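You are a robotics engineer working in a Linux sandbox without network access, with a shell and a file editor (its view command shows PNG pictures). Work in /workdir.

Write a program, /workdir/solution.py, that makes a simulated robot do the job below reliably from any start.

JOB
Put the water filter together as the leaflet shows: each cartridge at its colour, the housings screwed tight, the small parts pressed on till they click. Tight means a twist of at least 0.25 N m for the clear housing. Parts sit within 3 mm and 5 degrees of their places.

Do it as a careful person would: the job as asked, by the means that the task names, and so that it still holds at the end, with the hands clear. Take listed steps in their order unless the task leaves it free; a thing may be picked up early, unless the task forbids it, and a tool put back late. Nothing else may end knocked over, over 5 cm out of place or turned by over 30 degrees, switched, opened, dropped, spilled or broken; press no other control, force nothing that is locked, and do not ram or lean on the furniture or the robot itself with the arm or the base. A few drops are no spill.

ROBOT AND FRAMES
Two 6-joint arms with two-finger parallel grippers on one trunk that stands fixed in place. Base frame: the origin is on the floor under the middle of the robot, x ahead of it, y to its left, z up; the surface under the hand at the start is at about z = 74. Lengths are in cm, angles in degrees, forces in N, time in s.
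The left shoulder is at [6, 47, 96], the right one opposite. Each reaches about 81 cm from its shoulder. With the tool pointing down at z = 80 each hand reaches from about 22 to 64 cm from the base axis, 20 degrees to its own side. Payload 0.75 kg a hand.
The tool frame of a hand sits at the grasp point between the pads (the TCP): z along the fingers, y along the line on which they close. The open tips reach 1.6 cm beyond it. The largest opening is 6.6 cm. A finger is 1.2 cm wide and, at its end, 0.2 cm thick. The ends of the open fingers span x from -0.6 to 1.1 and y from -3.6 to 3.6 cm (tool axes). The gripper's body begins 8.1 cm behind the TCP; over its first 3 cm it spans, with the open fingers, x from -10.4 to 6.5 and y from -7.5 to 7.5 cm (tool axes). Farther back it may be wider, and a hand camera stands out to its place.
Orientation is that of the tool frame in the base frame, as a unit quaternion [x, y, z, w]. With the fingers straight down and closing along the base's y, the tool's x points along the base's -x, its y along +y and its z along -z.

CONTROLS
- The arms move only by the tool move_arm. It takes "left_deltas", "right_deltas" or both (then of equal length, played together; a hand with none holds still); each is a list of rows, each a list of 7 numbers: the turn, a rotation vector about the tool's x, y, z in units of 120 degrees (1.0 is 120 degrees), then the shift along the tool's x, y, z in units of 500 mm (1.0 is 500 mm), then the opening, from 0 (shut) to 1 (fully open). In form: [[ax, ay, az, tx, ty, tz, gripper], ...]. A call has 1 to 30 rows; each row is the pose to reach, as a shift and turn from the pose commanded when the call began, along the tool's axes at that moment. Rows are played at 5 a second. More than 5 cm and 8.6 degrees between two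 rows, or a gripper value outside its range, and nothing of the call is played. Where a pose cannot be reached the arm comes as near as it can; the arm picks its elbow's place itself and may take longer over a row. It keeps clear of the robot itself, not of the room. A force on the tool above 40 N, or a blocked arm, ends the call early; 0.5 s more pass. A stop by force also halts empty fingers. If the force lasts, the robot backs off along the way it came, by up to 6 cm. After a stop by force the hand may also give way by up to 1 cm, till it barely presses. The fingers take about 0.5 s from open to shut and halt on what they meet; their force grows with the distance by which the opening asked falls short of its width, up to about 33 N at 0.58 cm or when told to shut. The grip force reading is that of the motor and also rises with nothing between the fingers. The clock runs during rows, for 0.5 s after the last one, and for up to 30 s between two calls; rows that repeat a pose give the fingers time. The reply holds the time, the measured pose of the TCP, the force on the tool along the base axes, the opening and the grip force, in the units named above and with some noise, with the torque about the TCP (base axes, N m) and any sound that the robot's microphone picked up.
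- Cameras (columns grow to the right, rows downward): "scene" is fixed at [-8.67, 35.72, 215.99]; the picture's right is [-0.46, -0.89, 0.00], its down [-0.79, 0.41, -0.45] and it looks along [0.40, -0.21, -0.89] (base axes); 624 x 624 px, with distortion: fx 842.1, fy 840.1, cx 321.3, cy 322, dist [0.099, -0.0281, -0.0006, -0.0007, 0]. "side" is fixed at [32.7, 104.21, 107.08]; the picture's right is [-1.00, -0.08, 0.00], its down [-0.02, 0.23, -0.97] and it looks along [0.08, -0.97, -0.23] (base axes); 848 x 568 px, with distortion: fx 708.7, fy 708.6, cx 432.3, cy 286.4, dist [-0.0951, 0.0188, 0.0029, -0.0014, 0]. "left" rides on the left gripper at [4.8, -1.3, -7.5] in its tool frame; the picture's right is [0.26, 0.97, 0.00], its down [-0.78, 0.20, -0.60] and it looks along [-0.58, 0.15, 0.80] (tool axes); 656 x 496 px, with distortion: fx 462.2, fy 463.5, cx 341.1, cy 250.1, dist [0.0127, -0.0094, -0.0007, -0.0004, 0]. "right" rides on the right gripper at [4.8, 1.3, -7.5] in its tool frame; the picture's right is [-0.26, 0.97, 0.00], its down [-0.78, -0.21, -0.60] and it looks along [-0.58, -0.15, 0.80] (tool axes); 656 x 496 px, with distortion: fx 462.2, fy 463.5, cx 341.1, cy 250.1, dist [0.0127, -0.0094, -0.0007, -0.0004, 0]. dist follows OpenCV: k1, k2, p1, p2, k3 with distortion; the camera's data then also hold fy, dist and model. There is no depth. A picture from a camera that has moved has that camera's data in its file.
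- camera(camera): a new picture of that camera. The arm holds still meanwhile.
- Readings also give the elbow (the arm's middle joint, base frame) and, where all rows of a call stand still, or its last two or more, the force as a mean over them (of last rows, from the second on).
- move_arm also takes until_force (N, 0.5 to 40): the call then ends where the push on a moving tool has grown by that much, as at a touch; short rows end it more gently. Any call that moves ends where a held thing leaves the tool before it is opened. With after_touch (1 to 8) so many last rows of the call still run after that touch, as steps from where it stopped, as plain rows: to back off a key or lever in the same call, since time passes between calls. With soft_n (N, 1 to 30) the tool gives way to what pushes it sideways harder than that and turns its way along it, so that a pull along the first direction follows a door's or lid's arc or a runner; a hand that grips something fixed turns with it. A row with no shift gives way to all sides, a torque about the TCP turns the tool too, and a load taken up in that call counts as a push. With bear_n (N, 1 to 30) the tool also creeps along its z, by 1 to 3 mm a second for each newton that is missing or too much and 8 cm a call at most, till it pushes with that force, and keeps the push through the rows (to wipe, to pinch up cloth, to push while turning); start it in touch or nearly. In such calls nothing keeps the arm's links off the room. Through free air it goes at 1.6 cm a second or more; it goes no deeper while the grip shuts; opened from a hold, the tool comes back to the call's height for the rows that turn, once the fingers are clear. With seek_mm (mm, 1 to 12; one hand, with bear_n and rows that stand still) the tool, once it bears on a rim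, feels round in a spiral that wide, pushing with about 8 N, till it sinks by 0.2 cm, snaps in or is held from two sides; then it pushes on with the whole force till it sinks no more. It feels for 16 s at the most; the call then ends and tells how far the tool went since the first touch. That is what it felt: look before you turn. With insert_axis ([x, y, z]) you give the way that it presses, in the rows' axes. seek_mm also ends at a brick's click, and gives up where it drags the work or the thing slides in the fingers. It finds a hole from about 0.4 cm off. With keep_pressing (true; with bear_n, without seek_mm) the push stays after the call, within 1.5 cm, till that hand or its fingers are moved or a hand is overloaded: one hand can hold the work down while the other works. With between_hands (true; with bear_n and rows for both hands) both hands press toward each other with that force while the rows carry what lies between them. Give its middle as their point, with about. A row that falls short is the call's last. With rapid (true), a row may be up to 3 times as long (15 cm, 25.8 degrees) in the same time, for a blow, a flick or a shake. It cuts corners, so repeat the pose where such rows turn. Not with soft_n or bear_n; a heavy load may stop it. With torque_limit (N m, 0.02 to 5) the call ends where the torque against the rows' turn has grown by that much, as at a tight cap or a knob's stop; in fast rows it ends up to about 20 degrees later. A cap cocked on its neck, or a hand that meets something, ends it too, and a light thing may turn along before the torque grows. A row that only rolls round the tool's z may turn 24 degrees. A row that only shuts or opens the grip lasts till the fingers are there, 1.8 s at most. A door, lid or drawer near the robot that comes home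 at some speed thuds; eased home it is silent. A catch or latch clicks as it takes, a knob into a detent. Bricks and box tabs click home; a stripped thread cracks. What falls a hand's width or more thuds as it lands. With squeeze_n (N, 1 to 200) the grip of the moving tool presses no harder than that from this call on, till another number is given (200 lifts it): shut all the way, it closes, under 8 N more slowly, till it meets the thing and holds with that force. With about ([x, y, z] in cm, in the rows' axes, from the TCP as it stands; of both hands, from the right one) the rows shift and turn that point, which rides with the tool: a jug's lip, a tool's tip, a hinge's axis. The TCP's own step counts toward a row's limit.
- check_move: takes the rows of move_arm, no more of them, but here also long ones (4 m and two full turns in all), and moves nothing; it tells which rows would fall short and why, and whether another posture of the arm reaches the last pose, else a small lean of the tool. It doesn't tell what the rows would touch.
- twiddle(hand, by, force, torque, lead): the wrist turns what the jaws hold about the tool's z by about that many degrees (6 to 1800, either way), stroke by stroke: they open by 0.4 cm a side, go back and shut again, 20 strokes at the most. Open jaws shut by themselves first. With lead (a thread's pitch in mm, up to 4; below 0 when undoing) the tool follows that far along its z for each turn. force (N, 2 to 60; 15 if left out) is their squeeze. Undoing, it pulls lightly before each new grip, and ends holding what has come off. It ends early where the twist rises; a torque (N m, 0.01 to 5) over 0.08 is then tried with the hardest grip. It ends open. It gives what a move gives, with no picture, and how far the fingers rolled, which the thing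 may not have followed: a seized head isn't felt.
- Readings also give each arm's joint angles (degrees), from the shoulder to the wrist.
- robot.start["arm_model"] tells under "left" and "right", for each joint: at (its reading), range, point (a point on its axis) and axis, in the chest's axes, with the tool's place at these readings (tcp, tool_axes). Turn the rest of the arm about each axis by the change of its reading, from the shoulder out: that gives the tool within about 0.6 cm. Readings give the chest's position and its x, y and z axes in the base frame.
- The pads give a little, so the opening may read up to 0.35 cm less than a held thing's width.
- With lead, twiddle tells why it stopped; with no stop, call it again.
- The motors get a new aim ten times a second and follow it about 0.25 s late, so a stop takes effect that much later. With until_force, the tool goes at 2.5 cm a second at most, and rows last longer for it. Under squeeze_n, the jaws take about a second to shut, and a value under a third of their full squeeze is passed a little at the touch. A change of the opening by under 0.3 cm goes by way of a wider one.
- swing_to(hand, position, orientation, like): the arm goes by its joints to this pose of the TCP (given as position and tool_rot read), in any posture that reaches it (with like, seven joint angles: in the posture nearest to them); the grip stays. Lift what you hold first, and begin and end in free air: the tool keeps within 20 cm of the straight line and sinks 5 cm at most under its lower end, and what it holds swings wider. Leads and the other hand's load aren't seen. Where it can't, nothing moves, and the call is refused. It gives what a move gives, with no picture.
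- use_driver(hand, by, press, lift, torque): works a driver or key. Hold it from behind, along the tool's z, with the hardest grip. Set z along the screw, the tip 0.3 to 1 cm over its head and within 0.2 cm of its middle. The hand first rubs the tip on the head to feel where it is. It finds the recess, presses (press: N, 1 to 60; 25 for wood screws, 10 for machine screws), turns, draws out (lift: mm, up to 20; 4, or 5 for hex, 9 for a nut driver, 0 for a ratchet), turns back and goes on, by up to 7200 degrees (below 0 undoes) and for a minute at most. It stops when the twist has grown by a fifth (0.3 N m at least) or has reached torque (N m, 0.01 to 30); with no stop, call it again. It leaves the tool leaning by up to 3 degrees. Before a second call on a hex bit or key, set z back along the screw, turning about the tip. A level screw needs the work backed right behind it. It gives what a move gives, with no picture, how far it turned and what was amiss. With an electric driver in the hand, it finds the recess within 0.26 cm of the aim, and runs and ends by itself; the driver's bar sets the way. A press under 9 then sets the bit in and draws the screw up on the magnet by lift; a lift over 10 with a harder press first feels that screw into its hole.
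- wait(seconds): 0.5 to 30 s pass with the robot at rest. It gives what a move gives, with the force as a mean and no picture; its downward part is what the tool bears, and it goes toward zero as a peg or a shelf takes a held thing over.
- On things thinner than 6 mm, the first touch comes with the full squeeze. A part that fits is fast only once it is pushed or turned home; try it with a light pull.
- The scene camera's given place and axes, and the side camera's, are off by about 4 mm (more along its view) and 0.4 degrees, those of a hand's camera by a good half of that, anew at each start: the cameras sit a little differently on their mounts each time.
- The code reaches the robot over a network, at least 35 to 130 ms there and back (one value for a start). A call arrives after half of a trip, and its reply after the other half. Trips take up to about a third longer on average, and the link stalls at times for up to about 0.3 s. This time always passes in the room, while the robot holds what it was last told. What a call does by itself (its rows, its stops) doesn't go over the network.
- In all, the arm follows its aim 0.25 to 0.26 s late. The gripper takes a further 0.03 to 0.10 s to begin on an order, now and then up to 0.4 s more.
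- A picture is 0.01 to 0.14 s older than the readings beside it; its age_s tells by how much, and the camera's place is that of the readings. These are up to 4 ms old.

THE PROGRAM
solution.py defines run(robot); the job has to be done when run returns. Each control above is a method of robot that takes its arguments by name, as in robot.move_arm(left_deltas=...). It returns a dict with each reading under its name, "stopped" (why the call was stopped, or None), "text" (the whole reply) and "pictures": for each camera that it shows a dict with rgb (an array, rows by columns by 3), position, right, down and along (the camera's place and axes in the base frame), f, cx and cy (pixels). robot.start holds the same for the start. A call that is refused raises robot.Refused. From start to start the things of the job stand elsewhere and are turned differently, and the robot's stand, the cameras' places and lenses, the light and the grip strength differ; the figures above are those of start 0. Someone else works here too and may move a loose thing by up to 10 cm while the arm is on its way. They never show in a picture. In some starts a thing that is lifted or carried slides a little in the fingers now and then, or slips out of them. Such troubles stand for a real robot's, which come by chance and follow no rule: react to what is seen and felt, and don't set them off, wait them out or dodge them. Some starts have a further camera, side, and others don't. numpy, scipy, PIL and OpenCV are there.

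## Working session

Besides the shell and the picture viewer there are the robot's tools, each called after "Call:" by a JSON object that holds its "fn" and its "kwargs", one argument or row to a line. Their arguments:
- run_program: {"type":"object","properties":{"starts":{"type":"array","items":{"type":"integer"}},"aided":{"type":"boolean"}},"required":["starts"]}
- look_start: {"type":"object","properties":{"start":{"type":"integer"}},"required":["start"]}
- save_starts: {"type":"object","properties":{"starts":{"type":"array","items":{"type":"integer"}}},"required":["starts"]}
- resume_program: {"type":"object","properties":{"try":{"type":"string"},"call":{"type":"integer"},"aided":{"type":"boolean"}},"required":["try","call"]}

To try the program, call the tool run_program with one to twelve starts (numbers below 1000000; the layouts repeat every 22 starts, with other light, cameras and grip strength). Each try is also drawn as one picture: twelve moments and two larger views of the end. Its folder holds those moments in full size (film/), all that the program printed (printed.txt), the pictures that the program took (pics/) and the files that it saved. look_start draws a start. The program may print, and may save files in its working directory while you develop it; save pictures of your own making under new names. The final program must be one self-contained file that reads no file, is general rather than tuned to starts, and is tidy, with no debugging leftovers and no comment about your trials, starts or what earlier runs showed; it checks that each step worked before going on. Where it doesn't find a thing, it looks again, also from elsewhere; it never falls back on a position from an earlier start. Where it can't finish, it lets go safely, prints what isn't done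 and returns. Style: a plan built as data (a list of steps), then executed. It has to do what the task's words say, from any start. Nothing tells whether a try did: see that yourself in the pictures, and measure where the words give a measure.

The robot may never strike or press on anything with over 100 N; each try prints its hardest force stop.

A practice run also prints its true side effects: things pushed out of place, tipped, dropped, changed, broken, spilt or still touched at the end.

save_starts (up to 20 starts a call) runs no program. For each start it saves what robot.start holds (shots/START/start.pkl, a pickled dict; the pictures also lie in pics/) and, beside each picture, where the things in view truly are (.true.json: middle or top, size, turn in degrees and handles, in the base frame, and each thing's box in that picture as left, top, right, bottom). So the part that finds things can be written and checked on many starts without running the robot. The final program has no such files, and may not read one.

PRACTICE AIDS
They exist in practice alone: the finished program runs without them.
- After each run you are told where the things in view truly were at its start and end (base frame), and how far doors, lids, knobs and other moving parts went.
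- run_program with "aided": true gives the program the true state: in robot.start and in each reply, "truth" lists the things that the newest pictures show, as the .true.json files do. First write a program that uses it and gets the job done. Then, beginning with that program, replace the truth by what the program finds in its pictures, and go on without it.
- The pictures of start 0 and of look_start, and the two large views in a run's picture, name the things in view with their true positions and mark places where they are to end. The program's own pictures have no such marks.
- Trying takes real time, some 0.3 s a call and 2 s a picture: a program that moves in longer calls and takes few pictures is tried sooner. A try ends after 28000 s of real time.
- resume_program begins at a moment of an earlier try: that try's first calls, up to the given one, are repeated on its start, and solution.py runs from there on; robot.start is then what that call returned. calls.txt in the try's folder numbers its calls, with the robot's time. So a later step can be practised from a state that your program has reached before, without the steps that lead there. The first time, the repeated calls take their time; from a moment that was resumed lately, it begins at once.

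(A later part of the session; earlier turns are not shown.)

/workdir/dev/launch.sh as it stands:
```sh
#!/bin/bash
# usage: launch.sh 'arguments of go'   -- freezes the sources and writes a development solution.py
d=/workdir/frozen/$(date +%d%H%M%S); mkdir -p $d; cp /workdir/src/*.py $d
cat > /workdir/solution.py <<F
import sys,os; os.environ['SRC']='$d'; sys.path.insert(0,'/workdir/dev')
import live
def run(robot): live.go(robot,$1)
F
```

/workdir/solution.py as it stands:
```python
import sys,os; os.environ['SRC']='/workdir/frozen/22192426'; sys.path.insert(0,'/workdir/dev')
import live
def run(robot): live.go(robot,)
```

```bash
cd /workdir && cat src/h_room.py; cat src/b_arm.py
```

```text
# ---------------------------------------------------------------- the room

PLATFORM = [9, 0, 83] + grid((8, 2), (58, 2), (0, 1))  # the top of what the arms stand on


def shell(tubes, step=0.8):
    """Points all over the outside of tubes."""
    points = [np.zeros((0, 3))]
    for tube in tubes:
        a, b, outer = tube[:3], tube[3:6], tube[6]
        ring = outer * circle(unit(b - a), int(4 + 6.3 * outer / step))
        points += [centre + ring for centre in np.linspace(a, b, 2 + int(norm(b - a) / step))]
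        points += [end + ring[::2] / 2 for end in (a, b) if not tube[7]]
    return np.vstack(points)


def patches(spots, least):
    """Those of the spots that lie together with at least so many others."""
    tree = cKDTree(spots)
    patch = connected_components(tree.sparse_distance_matrix(tree, 0.7, output_type="coo_matrix"))[1]
    return spots[np.bincount(patch)[patch] >= least]


def arm_tubes(arm):
    """Tubes that cover an arm in a picture."""
    p, R, points, _ = chain(arm.hand, arm.q + arm.offset)
    gripper = [((0, 0, -23), (0, 0, 0), 4), ((0, -8, -9.5), (0, 8, -9.5), 3.5), ((7, 0, -10), (-12, 0, -12), 3)]
    links = [(points[0] - 20 * UP, points[0], 8), (points[0], points[2], 5), (points[2], points[3], 5)]
    links += [(p + R @ a, p + R @ b, radius) for a, b, radius in gripper]
    return np.array([[*a, *b, radius, 0, 0, 1] for a, b, radius in links])


class Room:
    """What is known of the table: the base, the parts on and round it, and the things that must stay put."""

    def __init__(self, base, leaflet):
        self.base, self.leaflet, self.floor = base, leaflet, base[0][2] - BASE_SIZE[2]
        self.parts = [Part(*kind) for kind in PARTS]
        foot, R, (width, length) = leaflet
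        sheet = foot + (grid((width / 2, 1.2), (length / 2, 1.2), (0, 1)) + [0, length / 2, 0]) @ R.T
        self.fixed = np.vstack([sheet, PLATFORM])

    def loose(self):
        return [part for part in self.parts if part.pose is not None]

    def put(self, part, pose, strayed=False):
        """Notes where a loose part is; what was taken for something tall at that spot was the part itself."""
        part.pose, part.strayed = pose, strayed
        self.fixed = self.fixed[cKDTree(shell(placed(part.shape, pose))[:, :2]).query(self.fixed[:, :2])[0] > 0.7]

    def astray(self, part):
        """Whether a loose part is toppled, or on or against the base."""
        return bool(part.pose[1][2, 2] < 0.999 or beyond_base(self.base, part.pose[0]) < part.shape[:, 6].max())

    def filter_shape(self, without=()):
        """The base with the parts fitted so far, in its own frame."""
        return np.vstack([BASE_SHAPE] + [placed(part.shape, part.seat)
                                         for part in self.parts if part.seat and part not in without])

    def loose_tubes(self, without=()):
        return np.vstack([NOTHING] + [placed(part.shape, part.pose) for part in self.loose() if part not in without])

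    def tubes(self, without=()):
        return np.vstack([placed(self.filter_shape(without), self.base), self.loose_tubes(without)])

    def points(self, without=()):
        """Points on everything that stands on the table; loose parts get a margin."""
        tubes = np.vstack([placed(self.filter_shape(without), self.base),
                           self.loose_tubes(without) + 0.25 * np.eye(10)[6]])
        box = grid(*[(half, half / round(half / 0.9)) for half in BASE_SIZE / 2])
        box = box[(np.abs(box[:, :2]) > BASE_SIZE[:2] / 2 - 0.1).any(1) | (box[:, 2] > BASE_SIZE[2] / 2 - 0.1)]
        return np.vstack([self.fixed, self.base[0] + (box - UP * BASE_SIZE[2] / 2) @ self.base[1].T, shell(tubes)])

    def seat(self, step):
        """The pose on the base in which the part of a step is let go; an end cap goes by its cartridge."""
        under = [part.seat for part in self.parts
                 if step.kind == "end cap" and part.kind == "cartridge" and part.seat and part.step.at == step.at]
        foot = under[0] if under else (np.r_[step.at, 0], np.eye(3))
        return foot[0] + SEATS[step.kind].leave * foot[1][:, 2], rot_z(step.yaw)

    def open_table(self, step, margin):
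        """Spots of the table, less those under the base or the leaflet or within `margin` of them."""
        spots, (foot, R, (width, _)) = table_spots(step, z=self.floor), self.leaflet
        local = (spots - foot) @ R
        covered = (np.abs(local[:, 0]) < width / 2 + margin) & (local[:, 2] < margin)
        return spots[~covered & (beyond_base(self.base, spots) > margin)]

    def search(self, part, view, witnesses, others, toppled=False):
        """The most likely resting pose of a part and its score: sought in one view, judged also by the others."""
        table = self.open_table(0.35, 0.5)
        floors = [table + UP * RACK_HEIGHT * (part.kind == "seal" and not toppled)]
        if toppled:
            floors.append(self.base[0] + grid(*[(half, 0.35) for half in BASE_SIZE[:2] / 2], (0, 1)) @ self.base[1].T)
        taken = cKDTree(shell(self.tubes([part]))[:, :2])
        clutter = cKDTree(self.fixed[self.fixed[:, 2] > self.floor + 3, :2])
        others, found = np.vstack([others, self.tubes([part])]), []
        if part.colour == "chrome":
            view = without_known(view, shell(others))
        for spots in floors:
            spots = spots[(reach_to(spots) < 81) & (toppled | (spots[:, 0] > 23) & (np.abs(spots[:, 1]) < 58))]
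            for spot in part.missed_at:
                spots = spots[norm((spots - spot)[:, :2]) > 2.7]
            found += sightings(part, view, spots[taken.query(spots[:, :2])[0] > 0.7], stances(part.kind, toppled))
        judged = [(0.0, None)]
        for score, pose in sorted(found, key=lambda item: -item[0])[:8]:
            share = shown(part, pose, view, others)
            if score < 0.6 * judged[0][0] or self.overlaps(part, pose) or share < 0.2:
                continue
            score *= share ** (2 if part.colour == "chrome" else 0.5)
            seen = [v for v in witnesses if shown(part, pose, v, others) > 0.45]
            if len(seen) > 1:
                seen = sorted(seen, key=lambda v: norm(v.p - pose[0]))[:5]
                yaws = {"elbow": range(0, 360, 20), "spout": (-15, 0, 15)}.get(part.kind, [0])
                second, better = best_near(part, [(pose[0], rot_z(yaw) @ pose[1]) for yaw in yaws], seen, others, 1.0)
                score, pose = (score + second) / 2, better if second > 0.2 else pose
            elif witnesses:
                score *= 0.65
            judged.append((score * (0.5 if clutter.query(middle(part.shape, pose)[:2])[0] < 0.7 else 1), pose))
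            judged.sort(key=lambda item: -item[0])
        return judged[0]

    def presence(self, part, view, covers, least):
        """How much of a loose part's colour a view shows at its place; 1 if less than this share is in sight."""
        others, shifts = np.vstack([covers, self.tubes([part])]), grid((0.6, 0.3), (0.6, 0.3), (0, 1))
        if shown(part, part.pose, view, others) < least:
            return 1.0
        return colour_scores(view, placed(part.shape, part.pose), others, shifts, COLOURS[part.colour]).max()

    def gone(self, view, covers):
        return [part for part in self.loose() if self.presence(part, view, covers, 0.6) < 0.3]

    def base_has_moved(self, view, covers):
        """Whether the view shows the table where the rim of the base should be."""
        rim = grid((16.5, 0.75), (6, 0.75), (0, 1))
        rim = self.base[0] + rim[(np.abs(rim[:, :2]) > [16.4, 5.9]).any(1)] @ self.base[1].T
        rim = rim[visible(view, rim, np.vstack([covers, self.tubes()]))]
        return int((view.likeness(COLOURS["wood"], view.project(rim)) > 0.5).sum()) > 8 if len(rim) else False

    def overlaps(self, part, pose):
        """Whether the part would share its place with another one."""
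        own = placed(part.shape, pose)
        return any(norm((middle(part.shape, pose) - middle(other.shape, other.pose))[:2])
                   < 0.8 * (own[:, 6].max() + other.shape[:, 6].max()) for other in self.loose() if other is not part)

    def map_clutter(self, view, arms, witnesses):
        """Marks what else stands on the table, from a view from above in which tubes cover the arms:
        brown things are low, and other spots where no view shows wood are taken to be tall."""
        spots, solid = self.open_table(0.6, 1.0), self.tubes()
        solid[:, 6:] = solid[:, 6:] * [1, 0, 0, 0] + [0.6, 0, 0, 1]
        solid[:, 2] -= 0.5
        spots = spots[visible(view, spots, np.vstack([solid, arms]))]
        pixels = view.project(spots + 0.7 * UP)
        wood = sum(v.sample(cv2.erode(v.likeness(COLOURS["wood"]) * v.clear, np.ones((3, 3))), v.project(spots)) > 0.5
                   for v in witnesses)
        low = spots[view.likeness(COLOURS["brown"], pixels) > 0.5]
        tall = spots[(view.sample(view.hues, pixels)[:, 0] < 0.07) & (wood < 2)]
        low, tall = patches(low, 40), patches(tall, 4)
        columns = np.unique(tall[:, :2].round(), axis=0) @ np.eye(2, 3) + UP * self.floor
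        ribs = shell(self.rack_ribs())
        low[:, 2] += np.where(cKDTree(np.vstack([ribs, PLATFORM])).query(low)[0] < 4, 0.5, 0.95)
        self.fixed = np.vstack([self.fixed, ribs, low]
                               + [columns + UP * z for z in np.linspace(0.5, CLUTTER_HEIGHT, 8)])

    def rack_ribs(self):
        """The ribs on which the seals lie; they run across the row of seals."""
        seals = np.array([part.pose[0] for part in self.loose() if part.kind == "seal"])
        if len(seals) < 2:
            return NOTHING
        along = np.linalg.svd((seals - seals.mean(0)) * [1, 1, 0])[2][0]
        return np.array([[*middle_ - 3.8 * np.cross(UP, along), *middle_ + 3.8 * np.cross(UP, along), 0.25, 0, 0, 1]
                         for seal in seals for middle_ in seal - 0.25 * UP + np.outer([-1.5, 1.5], along)])


# ---------------------------------------------------------------- one arm

class Arm:
    """Moves one arm in true poses: the joints' zero errors, their sag and their friction are allowed for."""

    def __init__(self, robot, hand):
        self.robot, self.hand = robot, hand
        self.offset = np.zeros(6)  # true joint angles less their readings
        self.bias = np.zeros(6)  # what the model of sag and friction has been seen to miss hereabouts
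        self.way = np.zeros(6)  # the side from which each joint last arrived
        self.heard = ""
        self.stopped = False  # a stop leaves the command known only roughly, till the next swing
        self.read(robot.start)
        self.aim = self.q.copy()
        self.grip = 1.0

    def read(self, reply):
        j = reply[self.hand + "_joint angles"]
        side = -1.0 if self.hand == "left" else 1.0
        q = np.array([side * j[0], j[1], j[3], side * j[4], j[5], side * j[6]])
        J = np.radians(jacobian(self.hand, q)[:3])
        miss = np.array(reply[self.hand + "_position"]) - forward(self.hand, q)[0]
        self.q = q + J.T @ np.linalg.solve(J @ J.T + 0.1 * np.eye(3), miss)
        self.opening = reply[self.hand + "_opening"]
        self.force = np.array(reply[self.hand + "_contact_force"])
        self.torque = np.array(reply[self.hand + "_torque"])

    @property
    def pose(self):
        return forward(self.hand, self.q + self.offset)

    def solve(self, p, R):
        """The readings at which the tool truly has this pose, or None if they are out of range."""
        q = inverse(self.hand, np.asarray(p, float), R) - self.offset
        return q if np.all(q >= JOINT_LOW - 1.5) and np.all(q <= JOINT_HIGH + 1.5) else None

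    def aim_for(self, q, way):
        """The aim that brings the joints to q against gravity and friction."""
        out = norm((chain(self.hand, q)[2][3] - shoulder(self.hand))[:2])
        sag = np.array([0, 0.0265 * out, 0.35, 0, 0.004 * out, 0])
        slack = np.array([0.17, 0.2 + 0.0125 * out, 0.32, 0.13, 0.12, 0.08])
        return q - sag + way * slack + self.bias

    def swing(self, p, R):
        """Goes through free air to a pose as read, after which the command is known exactly."""
        self.read(self.robot.swing_to(hand=self.hand, position=[float(v) for v in p],
                                      orientation=Rotation.from_matrix(R).as_quat().tolist()))
        self.aim, self.bias, self.stopped = inverse(self.hand, p, R), np.zeros(6), False

    def send(self, aims, grip=None, **options):
        """Plays a row for each set of joint aims, more where they lie far apart; tells if all were played."""
        self.grip = self.grip if grip is None else grip
        steps, last = [], self.aim
        for aim in aims:
            aim = np.minimum(aim, JOINT_STOP)
            steps += self.arc(last, aim, 4.8, 8.2)
            last = aim
        for k in range(0, len(steps), 30):
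            p0, R0 = forward(self.hand, self.aim)
            poses = [forward(self.hand, aim) for aim in steps[k:k + 30]]
            rows = [[float(v) for v in (*turn_of(R0.T @ R) / 120, *R0.T @ (p - p0) / 50, self.grip)]
                    for p, R in poses]
            reply = self.robot.move_arm(**{self.hand + "_deltas": rows}, **options)
            self.read(reply)
            self.heard += str(reply.get("heard", ""))
            if reply["stopped"] or "out of reach" in reply["text"]:
                self.bias, self.stopped = np.zeros(6), True
                self.aim = self.aim_for(self.q, 0)
                return False
            self.aim = steps[k:k + 30][-1]
        return True

    def follow(self, path, rest=0, push=(0, 0, 0), **options):
        """Follows a list of joint readings, a row each, with the aim kept ahead by the friction and the push."""
        aims, last = [], self.q
        for q in path:
            self.way = np.clip(0.5 * self.way + (q - last) / 0.12, -1, 1)
            aims.append(self.aim_for(q, self.way) + self.lead(q, push))
            last = q
        return self.send(aims + aims[-1:] * rest, **options)

    def line(self, start, end, step=3.8, turn=6.5):
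        """Joint readings along a straight line between two poses, or None if it leaves the arm's reach."""
        (p0, R0), (p1, R1) = start, end
        v = turn_of(R0.T @ R1)
        count = int(np.ceil(max(norm(p1 - p0) / step, norm(v) / turn, 1)))
        path = [self.solve(p0 + (p1 - p0) * t, R0 @ rot_vec(v * t)) for t in np.arange(1, count + 1) / count]
        return None if any(q is None for q in path) else path

    def arc(self, q0, q1, step=3.8, turn=6.5):
        """Joint readings that run evenly from one posture to another."""
        marks = np.linspace(0, 1, 2 + int(np.abs(q1 - q0).max() / 4))
        poses = [forward(self.hand, q0 + (q1 - q0) * t) for t in marks]
        least = np.abs(q1 - q0).max() / (len(marks) - 1) / (1.8 * turn) + 1e-6
        cost = [max(norm(b[0] - a[0]) / step, norm(turn_of(a[1].T @ b[1])) / turn, least)
                for a, b in itertools.pairwise(poses)]
        done = np.r_[0, np.cumsum(cost)]
        count = int(np.ceil(done[-1]))
        return [q0 + (q1 - q0) * t for t in np.interp(np.arange(1, count + 1) / count * done[-1], done, marks)]

    def error(self, p, R):
        here, turned = self.pose
        return p - here, turn_of(R @ turned.T)

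    def settle(self, p, R, across=0.09, height=0.2, tries=4):
        """Corrects the pose in free air till it is within the tolerances."""
        q = self.solve(p, R)
        for _ in range(tries):
            shift, turn = self.error(p, R)
            if q is None or norm(shift[:2]) < across and abs(shift[2]) < height and norm(turn) < 1.0:
                return
            miss = q - self.q
            self.bias = np.clip(self.bias + 0.5 * miss, -0.8, 0.8)
            self.way = np.where(np.abs(miss) > 0.1, np.sign(miss), self.way)
            self.send([self.aim_for(q, self.way)] * 2)

    def lead(self, q, force):
        """The lead of the joints' aims with which the tool pushes with this force."""
        torques = jacobian(self.hand, q + self.offset)[:3].T @ np.asarray(force, float) / 100
        return np.degrees(torques / JOINT_STIFFNESS)

    def press(self, q, force):
        """Presses down with a force, with the joints aimed at q."""
        self.way = np.sign(self.lead(q, -UP)) * [0, 1, 1, 0, 1, 0]
        return self.send([self.aim_for(q, self.way) + self.lead(q, -force * share * UP) for share in (0.7, 1, 1, 1)])

    def relax(self, force=0.0):
        """Eases a push off by small steps, so that nothing is jerked up, till it presses down with this force."""
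        self.way = np.sign(self.lead(self.q, -UP)) * [0, 0.6, 0.6, 0, 0.6, 0]
        self.send(self.arc(self.aim, self.aim_for(self.q, self.way) + self.lead(self.q, -force * UP), 0.5, 1.0))

    def clicked(self):
        """Whether a part was heard to click home, and not to come off since."""
        return self.heard.rfind("snap") > self.heard.rfind("pop")

    def set_grip(self, width, **options):
        self.send([self.aim], min(width / FULL_OPENING, 1.0), **options)
```

```bash
cd /workdir && for s in 111:50:70 111:322:345 124:48:70 125:72:125 125:150:170; do IFS=: read a b c <<<$s; echo "=== $a"; sed -n ${b},${c}p runs/032_start$a/log.txt | cut -c1-175; done
```

```text
=== 111
 107 pick red seal [39.57 -3.50 74.15] right 0.19 34 290 3.42 True
 112 base [-0.06 0.05 -0.03] -0.19 0.71
 114 locate red seal [-0.25 0.08 -0.01] [-0.00 0.00 0.00] 0.92 0.97 1.00
 115 room to grasp 1.95
 118 locate red seal [0.02 -0.00 -0.05] [-0.00 -0.00 0.00] 0.88 0.85 1.00
 118 room to grasp 1.90
 120 come to grasp [-0.08 -0.09 -0.17] [0.22 0.52 0.08]
 123 at grasp [-0.02 -0.06 -0.07] [-0.05 0.16 0.21] [2.40 2.00 7.90] 0.99
 124 closed 5.66 5.86 [-0.04 0.02 -0.06] [-0.09 0.13 0.10]
   [125 t=203.2] stopped in row 4 (right hand): the held thing left the tool; the commanded pose is now the measured one
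 125 TROUBLE the arm was stopped
 131 found red seal 0.94 ([38.65 -2.40 74.15] [0.00 0.00 1.00] 0.00)
 131 pick red seal [38.65 -2.40 74.15] right 0.19 26 140 3.69 True
 135 locate red seal [-0.02 -0.26 -0.10] [0.00 0.00 -0.00] 0.86 0.91 1.00
 136 room to grasp 1.35
 139 locate red seal [-0.02 -0.03 0.04] [-0.00 0.00 -0.00] 0.81 0.87 1.00
 139 room to grasp 1.33
 141 come to grasp [-0.11 -0.06 -0.17] [0.08 0.46 -0.21]
 144 at grasp [-0.14 -0.03 -0.02] [0.02 0.15 0.16] [-3.70 -2.50 6.80] 1.00
 145 closed 5.66 5.86 [-0.21 -0.03 -0.04] [0.02 0.26 0.16]
 147 in hand [-0.10 -0.00 -0.03] [-0.00 0.00 0.00] 0.70 1
=== 111
 787 locate clear housing [-0.06 0.05 0.02] [-0.00 0.00 0.00] 0.69 0.62 1.00
 788 room to grasp 4.44
 791 locate clear housing [-0.07 0.01 0.03] [-0.00 -0.00 0.00] 0.63 0.47 0.67
 791 room to grasp 4.41
 793 come to grasp [0.07 0.15 0.10] [0.12 -0.15 -0.10]
 795 at grasp [0.02 -0.01 0.04] [0.14 0.11 -0.10] [-3.20 -0.60 1.20] 0.99
 796 closed 5.49 5.56 [0.01 -0.05 0.05] [0.14 0.13 -0.14]
 798 in hand [-0.06 -0.00 0.09] [0.00 0.00 -0.00] 0.45 1
 798 next stop 5.37 [30.50 7.00 74.15] False
   [799 t=1256.3] heard: thud | stopped in row 30 (right hand): the held thing left the tool; the commanded pose is now the measured one
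 799 TROUBLE the arm was stopped
 805 found clear housing 0.52 ([26.75 13.70 74.15] [0.00 0.00 1.00] 0.00)
 805 pick clear housing [26.75 13.70 74.15] left 7.20 34 50 0.17 True
 810 base [0.01 -0.11 0.04] 0.26 0.57
 814 any slant 0.14 0.71
 814 locate clear housing [3.99 -5.32 2.80] [-97.45 46.16 95.34] 0.71 0.71 1.00
 815 pick clear housing [30.74 8.38 76.95] left 7.20 90 30 3.77 True
 819 locate clear housing [-0.04 0.03 0.04] [0.56 -0.67 0.01] 0.65 0.75 1.00
 820 room to grasp 5.72
 824 locate clear housing [0.01 -0.00 -0.01] [-0.34 0.70 0.13] 0.58 0.60 0.56
 824 room to grasp 5.79
 826 come to grasp [0.12 0.03 -0.00] [-0.07 0.30 0.51]
 827 at grasp [0.12 0.03 -0.00] [-0.07 0.30 0.51] [-1.40 0.60 1.20] 1.00
 828 closed 5.43 5.56 [0.07 0.12 0.00] [0.21 0.40 0.36]
=== 124
  88 room to grasp 0.94
  91 locate green elbow [-0.01 -0.00 -0.01] [-0.00 -0.00 0.03] 0.73 0.68 1.00
  91 room to grasp 0.94
  93 come to grasp [0.09 0.09 -0.05] [-0.03 -0.15 0.19]
  94 at grasp [0.09 0.09 -0.05] [-0.03 -0.15 0.19] [-4.70 -1.00 1.20] 1.00
  95 closed 2.26 2.34 [-0.01 0.02 -0.04] [-0.23 0.17 0.21]
  97 in hand [-0.06 -0.01 0.03] [-0.16 0.00 -0.32] 0.65 1
  97 next stop 0.32 [29.00 -36.50 74.26] False
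 100 in hand [0.22 0.02 -0.01] [-0.76 0.01 -1.55] 0.56 1
   [101 t=154.6] stopped in row 5 (right hand): the held thing left the tool; the commanded pose is now the measured one
 101 TROUBLE the arm was stopped
 107 found green elbow 0.66 ([28.50 -38.80 74.26] [0.00 0.00 1.00] -165.00)
 107 too far 3.74 0.00 right (0.80 -4.80) 26 [-3.06 -2.57 0.00]
 111 base [0.02 0.02 -0.02] -0.08 0.60
 120 pull 0.30 [0.18 -0.22 0.05] [-0.84 -1.20 1.10] 0.56 [15.60 11.80 -2.00] 0.82
 121 pull 0.90 [0.26 -0.30 0.04] [-0.85 -2.04 1.59] 1.44 [14.00 11.30 -1.30] 0.82
 122 pull 1.50 [0.34 -0.41 0.03] [-0.86 -2.79 2.47] 2.30 [16.30 12.90 0.80] 0.82
 123 pull 2.10 [0.37 -0.44 0.04] [-0.84 -2.89 2.43] 3.04 [15.60 13.30 0.40] 0.82
 124 pull 2.70 [0.41 -0.48 0.03] [-0.86 -2.91 2.41] 3.59 [15.20 12.80 0.50] 0.82
 125 pull 3.30 [0.44 -0.52 0.02] [-0.99 -2.93 2.66] 4.14 [14.90 13.60 0.30] 0.82
 132 base [-0.28 0.39 -0.05] -0.04 0.63
 132 early ()
== checkpoint 132 t=200.6 real=232 ('seal', 'red', (-12.0, 2.5), 0) mem=311 cpu=32
=== 125
 139 at grasp [-0.12 0.01 -0.01] [0.31 0.26 0.23] [1.00 -0.50 9.80] 1.00
 140 closed 5.77 5.86 [-0.10 0.04 -0.01] [0.28 0.28 0.20]
 142 in hand [-0.07 0.02 -0.23] [-1.86 0.18 0.89] 0.74 1
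 142 next stop 0.00 [59.45 11.18 77.86] True
 145 in hand [0.03 -0.01 -0.05] [-0.00 -0.00 0.00] 0.75 1
   [147 t=239.6] stopped in row 1 (left hand): the held thing left the tool; the commanded pose is now the measured one
 156 TROUBLE the red seal has left the hand
 166 base [0.01 -0.02 -0.03] -0.08 0.70
 166 seated red seal [-0.02 0.04 0.64] [1.66 15.57 0.20] 0.44 0.33
 166 TROUBLE the red seal sits amiss
 171 pick red seal [59.52 11.18 78.46] left 0.19 34 10 1.90 True
 175 any slant 0.57 0.81
 175 locate red seal [0.15 -0.34 0.30] [2.97 4.30 21.57] 0.81 0.83 0.96
 176 pick red seal [59.66 10.84 78.76] left 0.19 41 20 0.55 True
 180 locate red seal [-0.02 -0.01 -0.01] [0.06 0.19 0.00] 0.82 0.94 0.82
 181 room to grasp 2.16
 184 locate red seal [0.00 -0.01 0.01] [0.49 0.27 0.00] 0.75 0.75 0.75
 184 room to grasp 2.14
 186 come to grasp [-0.02 -0.08 -0.00] [0.04 0.01 0.05]
 187 at grasp [-0.02 -0.08 -0.00] [0.04 0.01 0.05] [-3.70 1.50 1.10] 1.00
 188 closed 5.81 5.86 [0.01 0.01 -0.00] [0.00 0.12 0.18]
 190 in hand [-0.04 0.02 -0.01] [-2.92 -0.91 -1.77] 0.75 1
 190 next stop 8.38 [27.50 -2.00 74.26] False
 193 in hand [0.07 -0.00 -0.01] [2.62 0.44 2.02] 0.86 1
 196 set down [0.25 0.11 0.44] [-2.50 -0.30 5.30]
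 199 pick red seal [27.75 -1.89 74.26] left 0.19 34 10 3.20 True
 203 base [0.01 0.02 0.00] 0.04 0.73
 205 locate red seal [0.00 0.15 -0.08] [0.00 0.00 -0.00] 0.77 0.93 1.00
 206 TROUBLE something has been moved
 211 found green elbow 0.76 ([36.20 15.80 74.26] [0.00 0.00 1.00] -75.00)
 211 pick red seal [27.75 -1.75 74.18] left 0.19 41 10 3.65 True
 213 locate red seal [-0.02 0.01 -0.06] [0.00 0.00 0.00] 0.85 0.93 1.00
 214 room to grasp 2.82
 217 locate red seal [-0.00 -0.00 0.00] [-0.00 0.00 -0.00] 0.83 0.85 1.00
 217 room to grasp 2.82
 219 come to grasp [-0.19 0.10 -0.06] [0.12 0.77 0.31]
 223 at grasp [-0.27 0.03 -0.05] [0.14 -0.12 -0.76] [3.10 -5.40 6.60] 1.00
 224 closed 5.69 5.86 [-0.28 -0.01 -0.06] [0.29 0.09 -0.33]
 226 in hand [-0.17 0.04 0.25] [0.00 0.00 -0.00] 0.82 1
 226 next stop 0.19 [59.48 11.18 77.82] True
   [228 t=371.0] stopped in row 9 (left hand): the held thing left the tool; the commanded pose is now the measured one
 228 TROUBLE the arm was stopped
 238 base [-0.02 0.02 0.01] 0.05 0.71
 238 seated red seal [-0.03 -0.10 1.30] [0.69 0.54 -0.00] 0.40 0.17
 238 TROUBLE the red seal sits amiss
 243 found red seal 0.25 ([60.78 10.72 77.84] [0.00 0.00 1.00] 0.00)
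 243 pick red seal [60.78 10.72 77.84] left 0.19 34 340 5.09 True
 247 any slant 0.62 0.83
 247 locate red seal [0.18 -0.02 0.99] [5.37 19.61 -7.10] 0.83 0.88 1.00
 248 pick red seal [60.96 10.69 78.83] left 0.19 48 340 1.36 True
 252 locate red seal [0.02 -0.03 -0.01] [0.08 0.08 0.00] 0.81 0.85 1.00
 253 room to grasp 2.43
 256 locate red seal [0.01 0.00 0.01] [0.03 -0.25 -0.00] 0.73 0.71 1.00
 256 room to grasp 2.42
=== 125
 308 pick black cartridge [64.57 25.25 74.26] left 5.20 41 40 0.49 True
 310 locate black cartridge [0.14 -0.03 -0.07] [-0.00 -0.00 0.00] 0.66 0.85 1.00
 311 room to grasp 2.89
 314 locate black cartridge [0.03 0.01 0.03] [-0.00 -0.00 -0.00] 0.55 0.81 0.78
 314 room to grasp 2.88
 316 come to grasp [0.04 0.01 0.01] [0.32 -0.45 -0.22]
 317 at grasp [0.04 0.01 0.01] [0.32 -0.45 -0.22] [-4.90 3.10 1.10] 1.00
 318 closed 3.81 3.90 [-0.14 0.03 -0.04] [0.34 0.14 -0.08]
 320 in hand [-0.14 -0.04 0.12] [0.40 -0.26 -0.35] 0.82 1
 320 next stop 0.00 [59.21 2.68 77.82] True
   [321 t=508.0] stopped in row 8 (left hand): the held thing left the tool; the commanded pose is now the measured one
 321 TROUBLE the arm was stopped
 327 found black cartridge 0.63 ([57.08 22.25 76.21] [-0.87 0.50 0.00] 150.00)
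 327 pick black cartridge [57.08 22.25 76.21] left 6.50 55 20 4.65 True
 331 locate black cartridge [0.35 0.51 -0.15] [-1.43 0.88 7.46] 0.68 0.83 1.00
 332 room to grasp 0.30
 336 locate black cartridge [0.04 0.01 0.07] [-2.11 0.20 0.27] 0.67 0.62 0.56
 336 room to grasp 0.44
 338 come to grasp [0.01 -0.11 -0.07] [-0.31 0.29 0.06]
 340 at grasp [-0.03 -0.11 -0.04] [-0.36 0.31 0.14] [-2.20 1.90 5.50] 0.93
 341 closed 3.83 3.90 [0.02 -0.19 0.14] [-0.57 0.13 0.34]
```

```bash
cd /workdir && python dev/build.py /tmp/built.py && dev/launch.sh "" && df -h /workdir | tail -1
```

```text
unused: set()
unused methods: []
2360 lines -> /tmp/built.py
/dev/vda        252G   11G   71G  13% /
```

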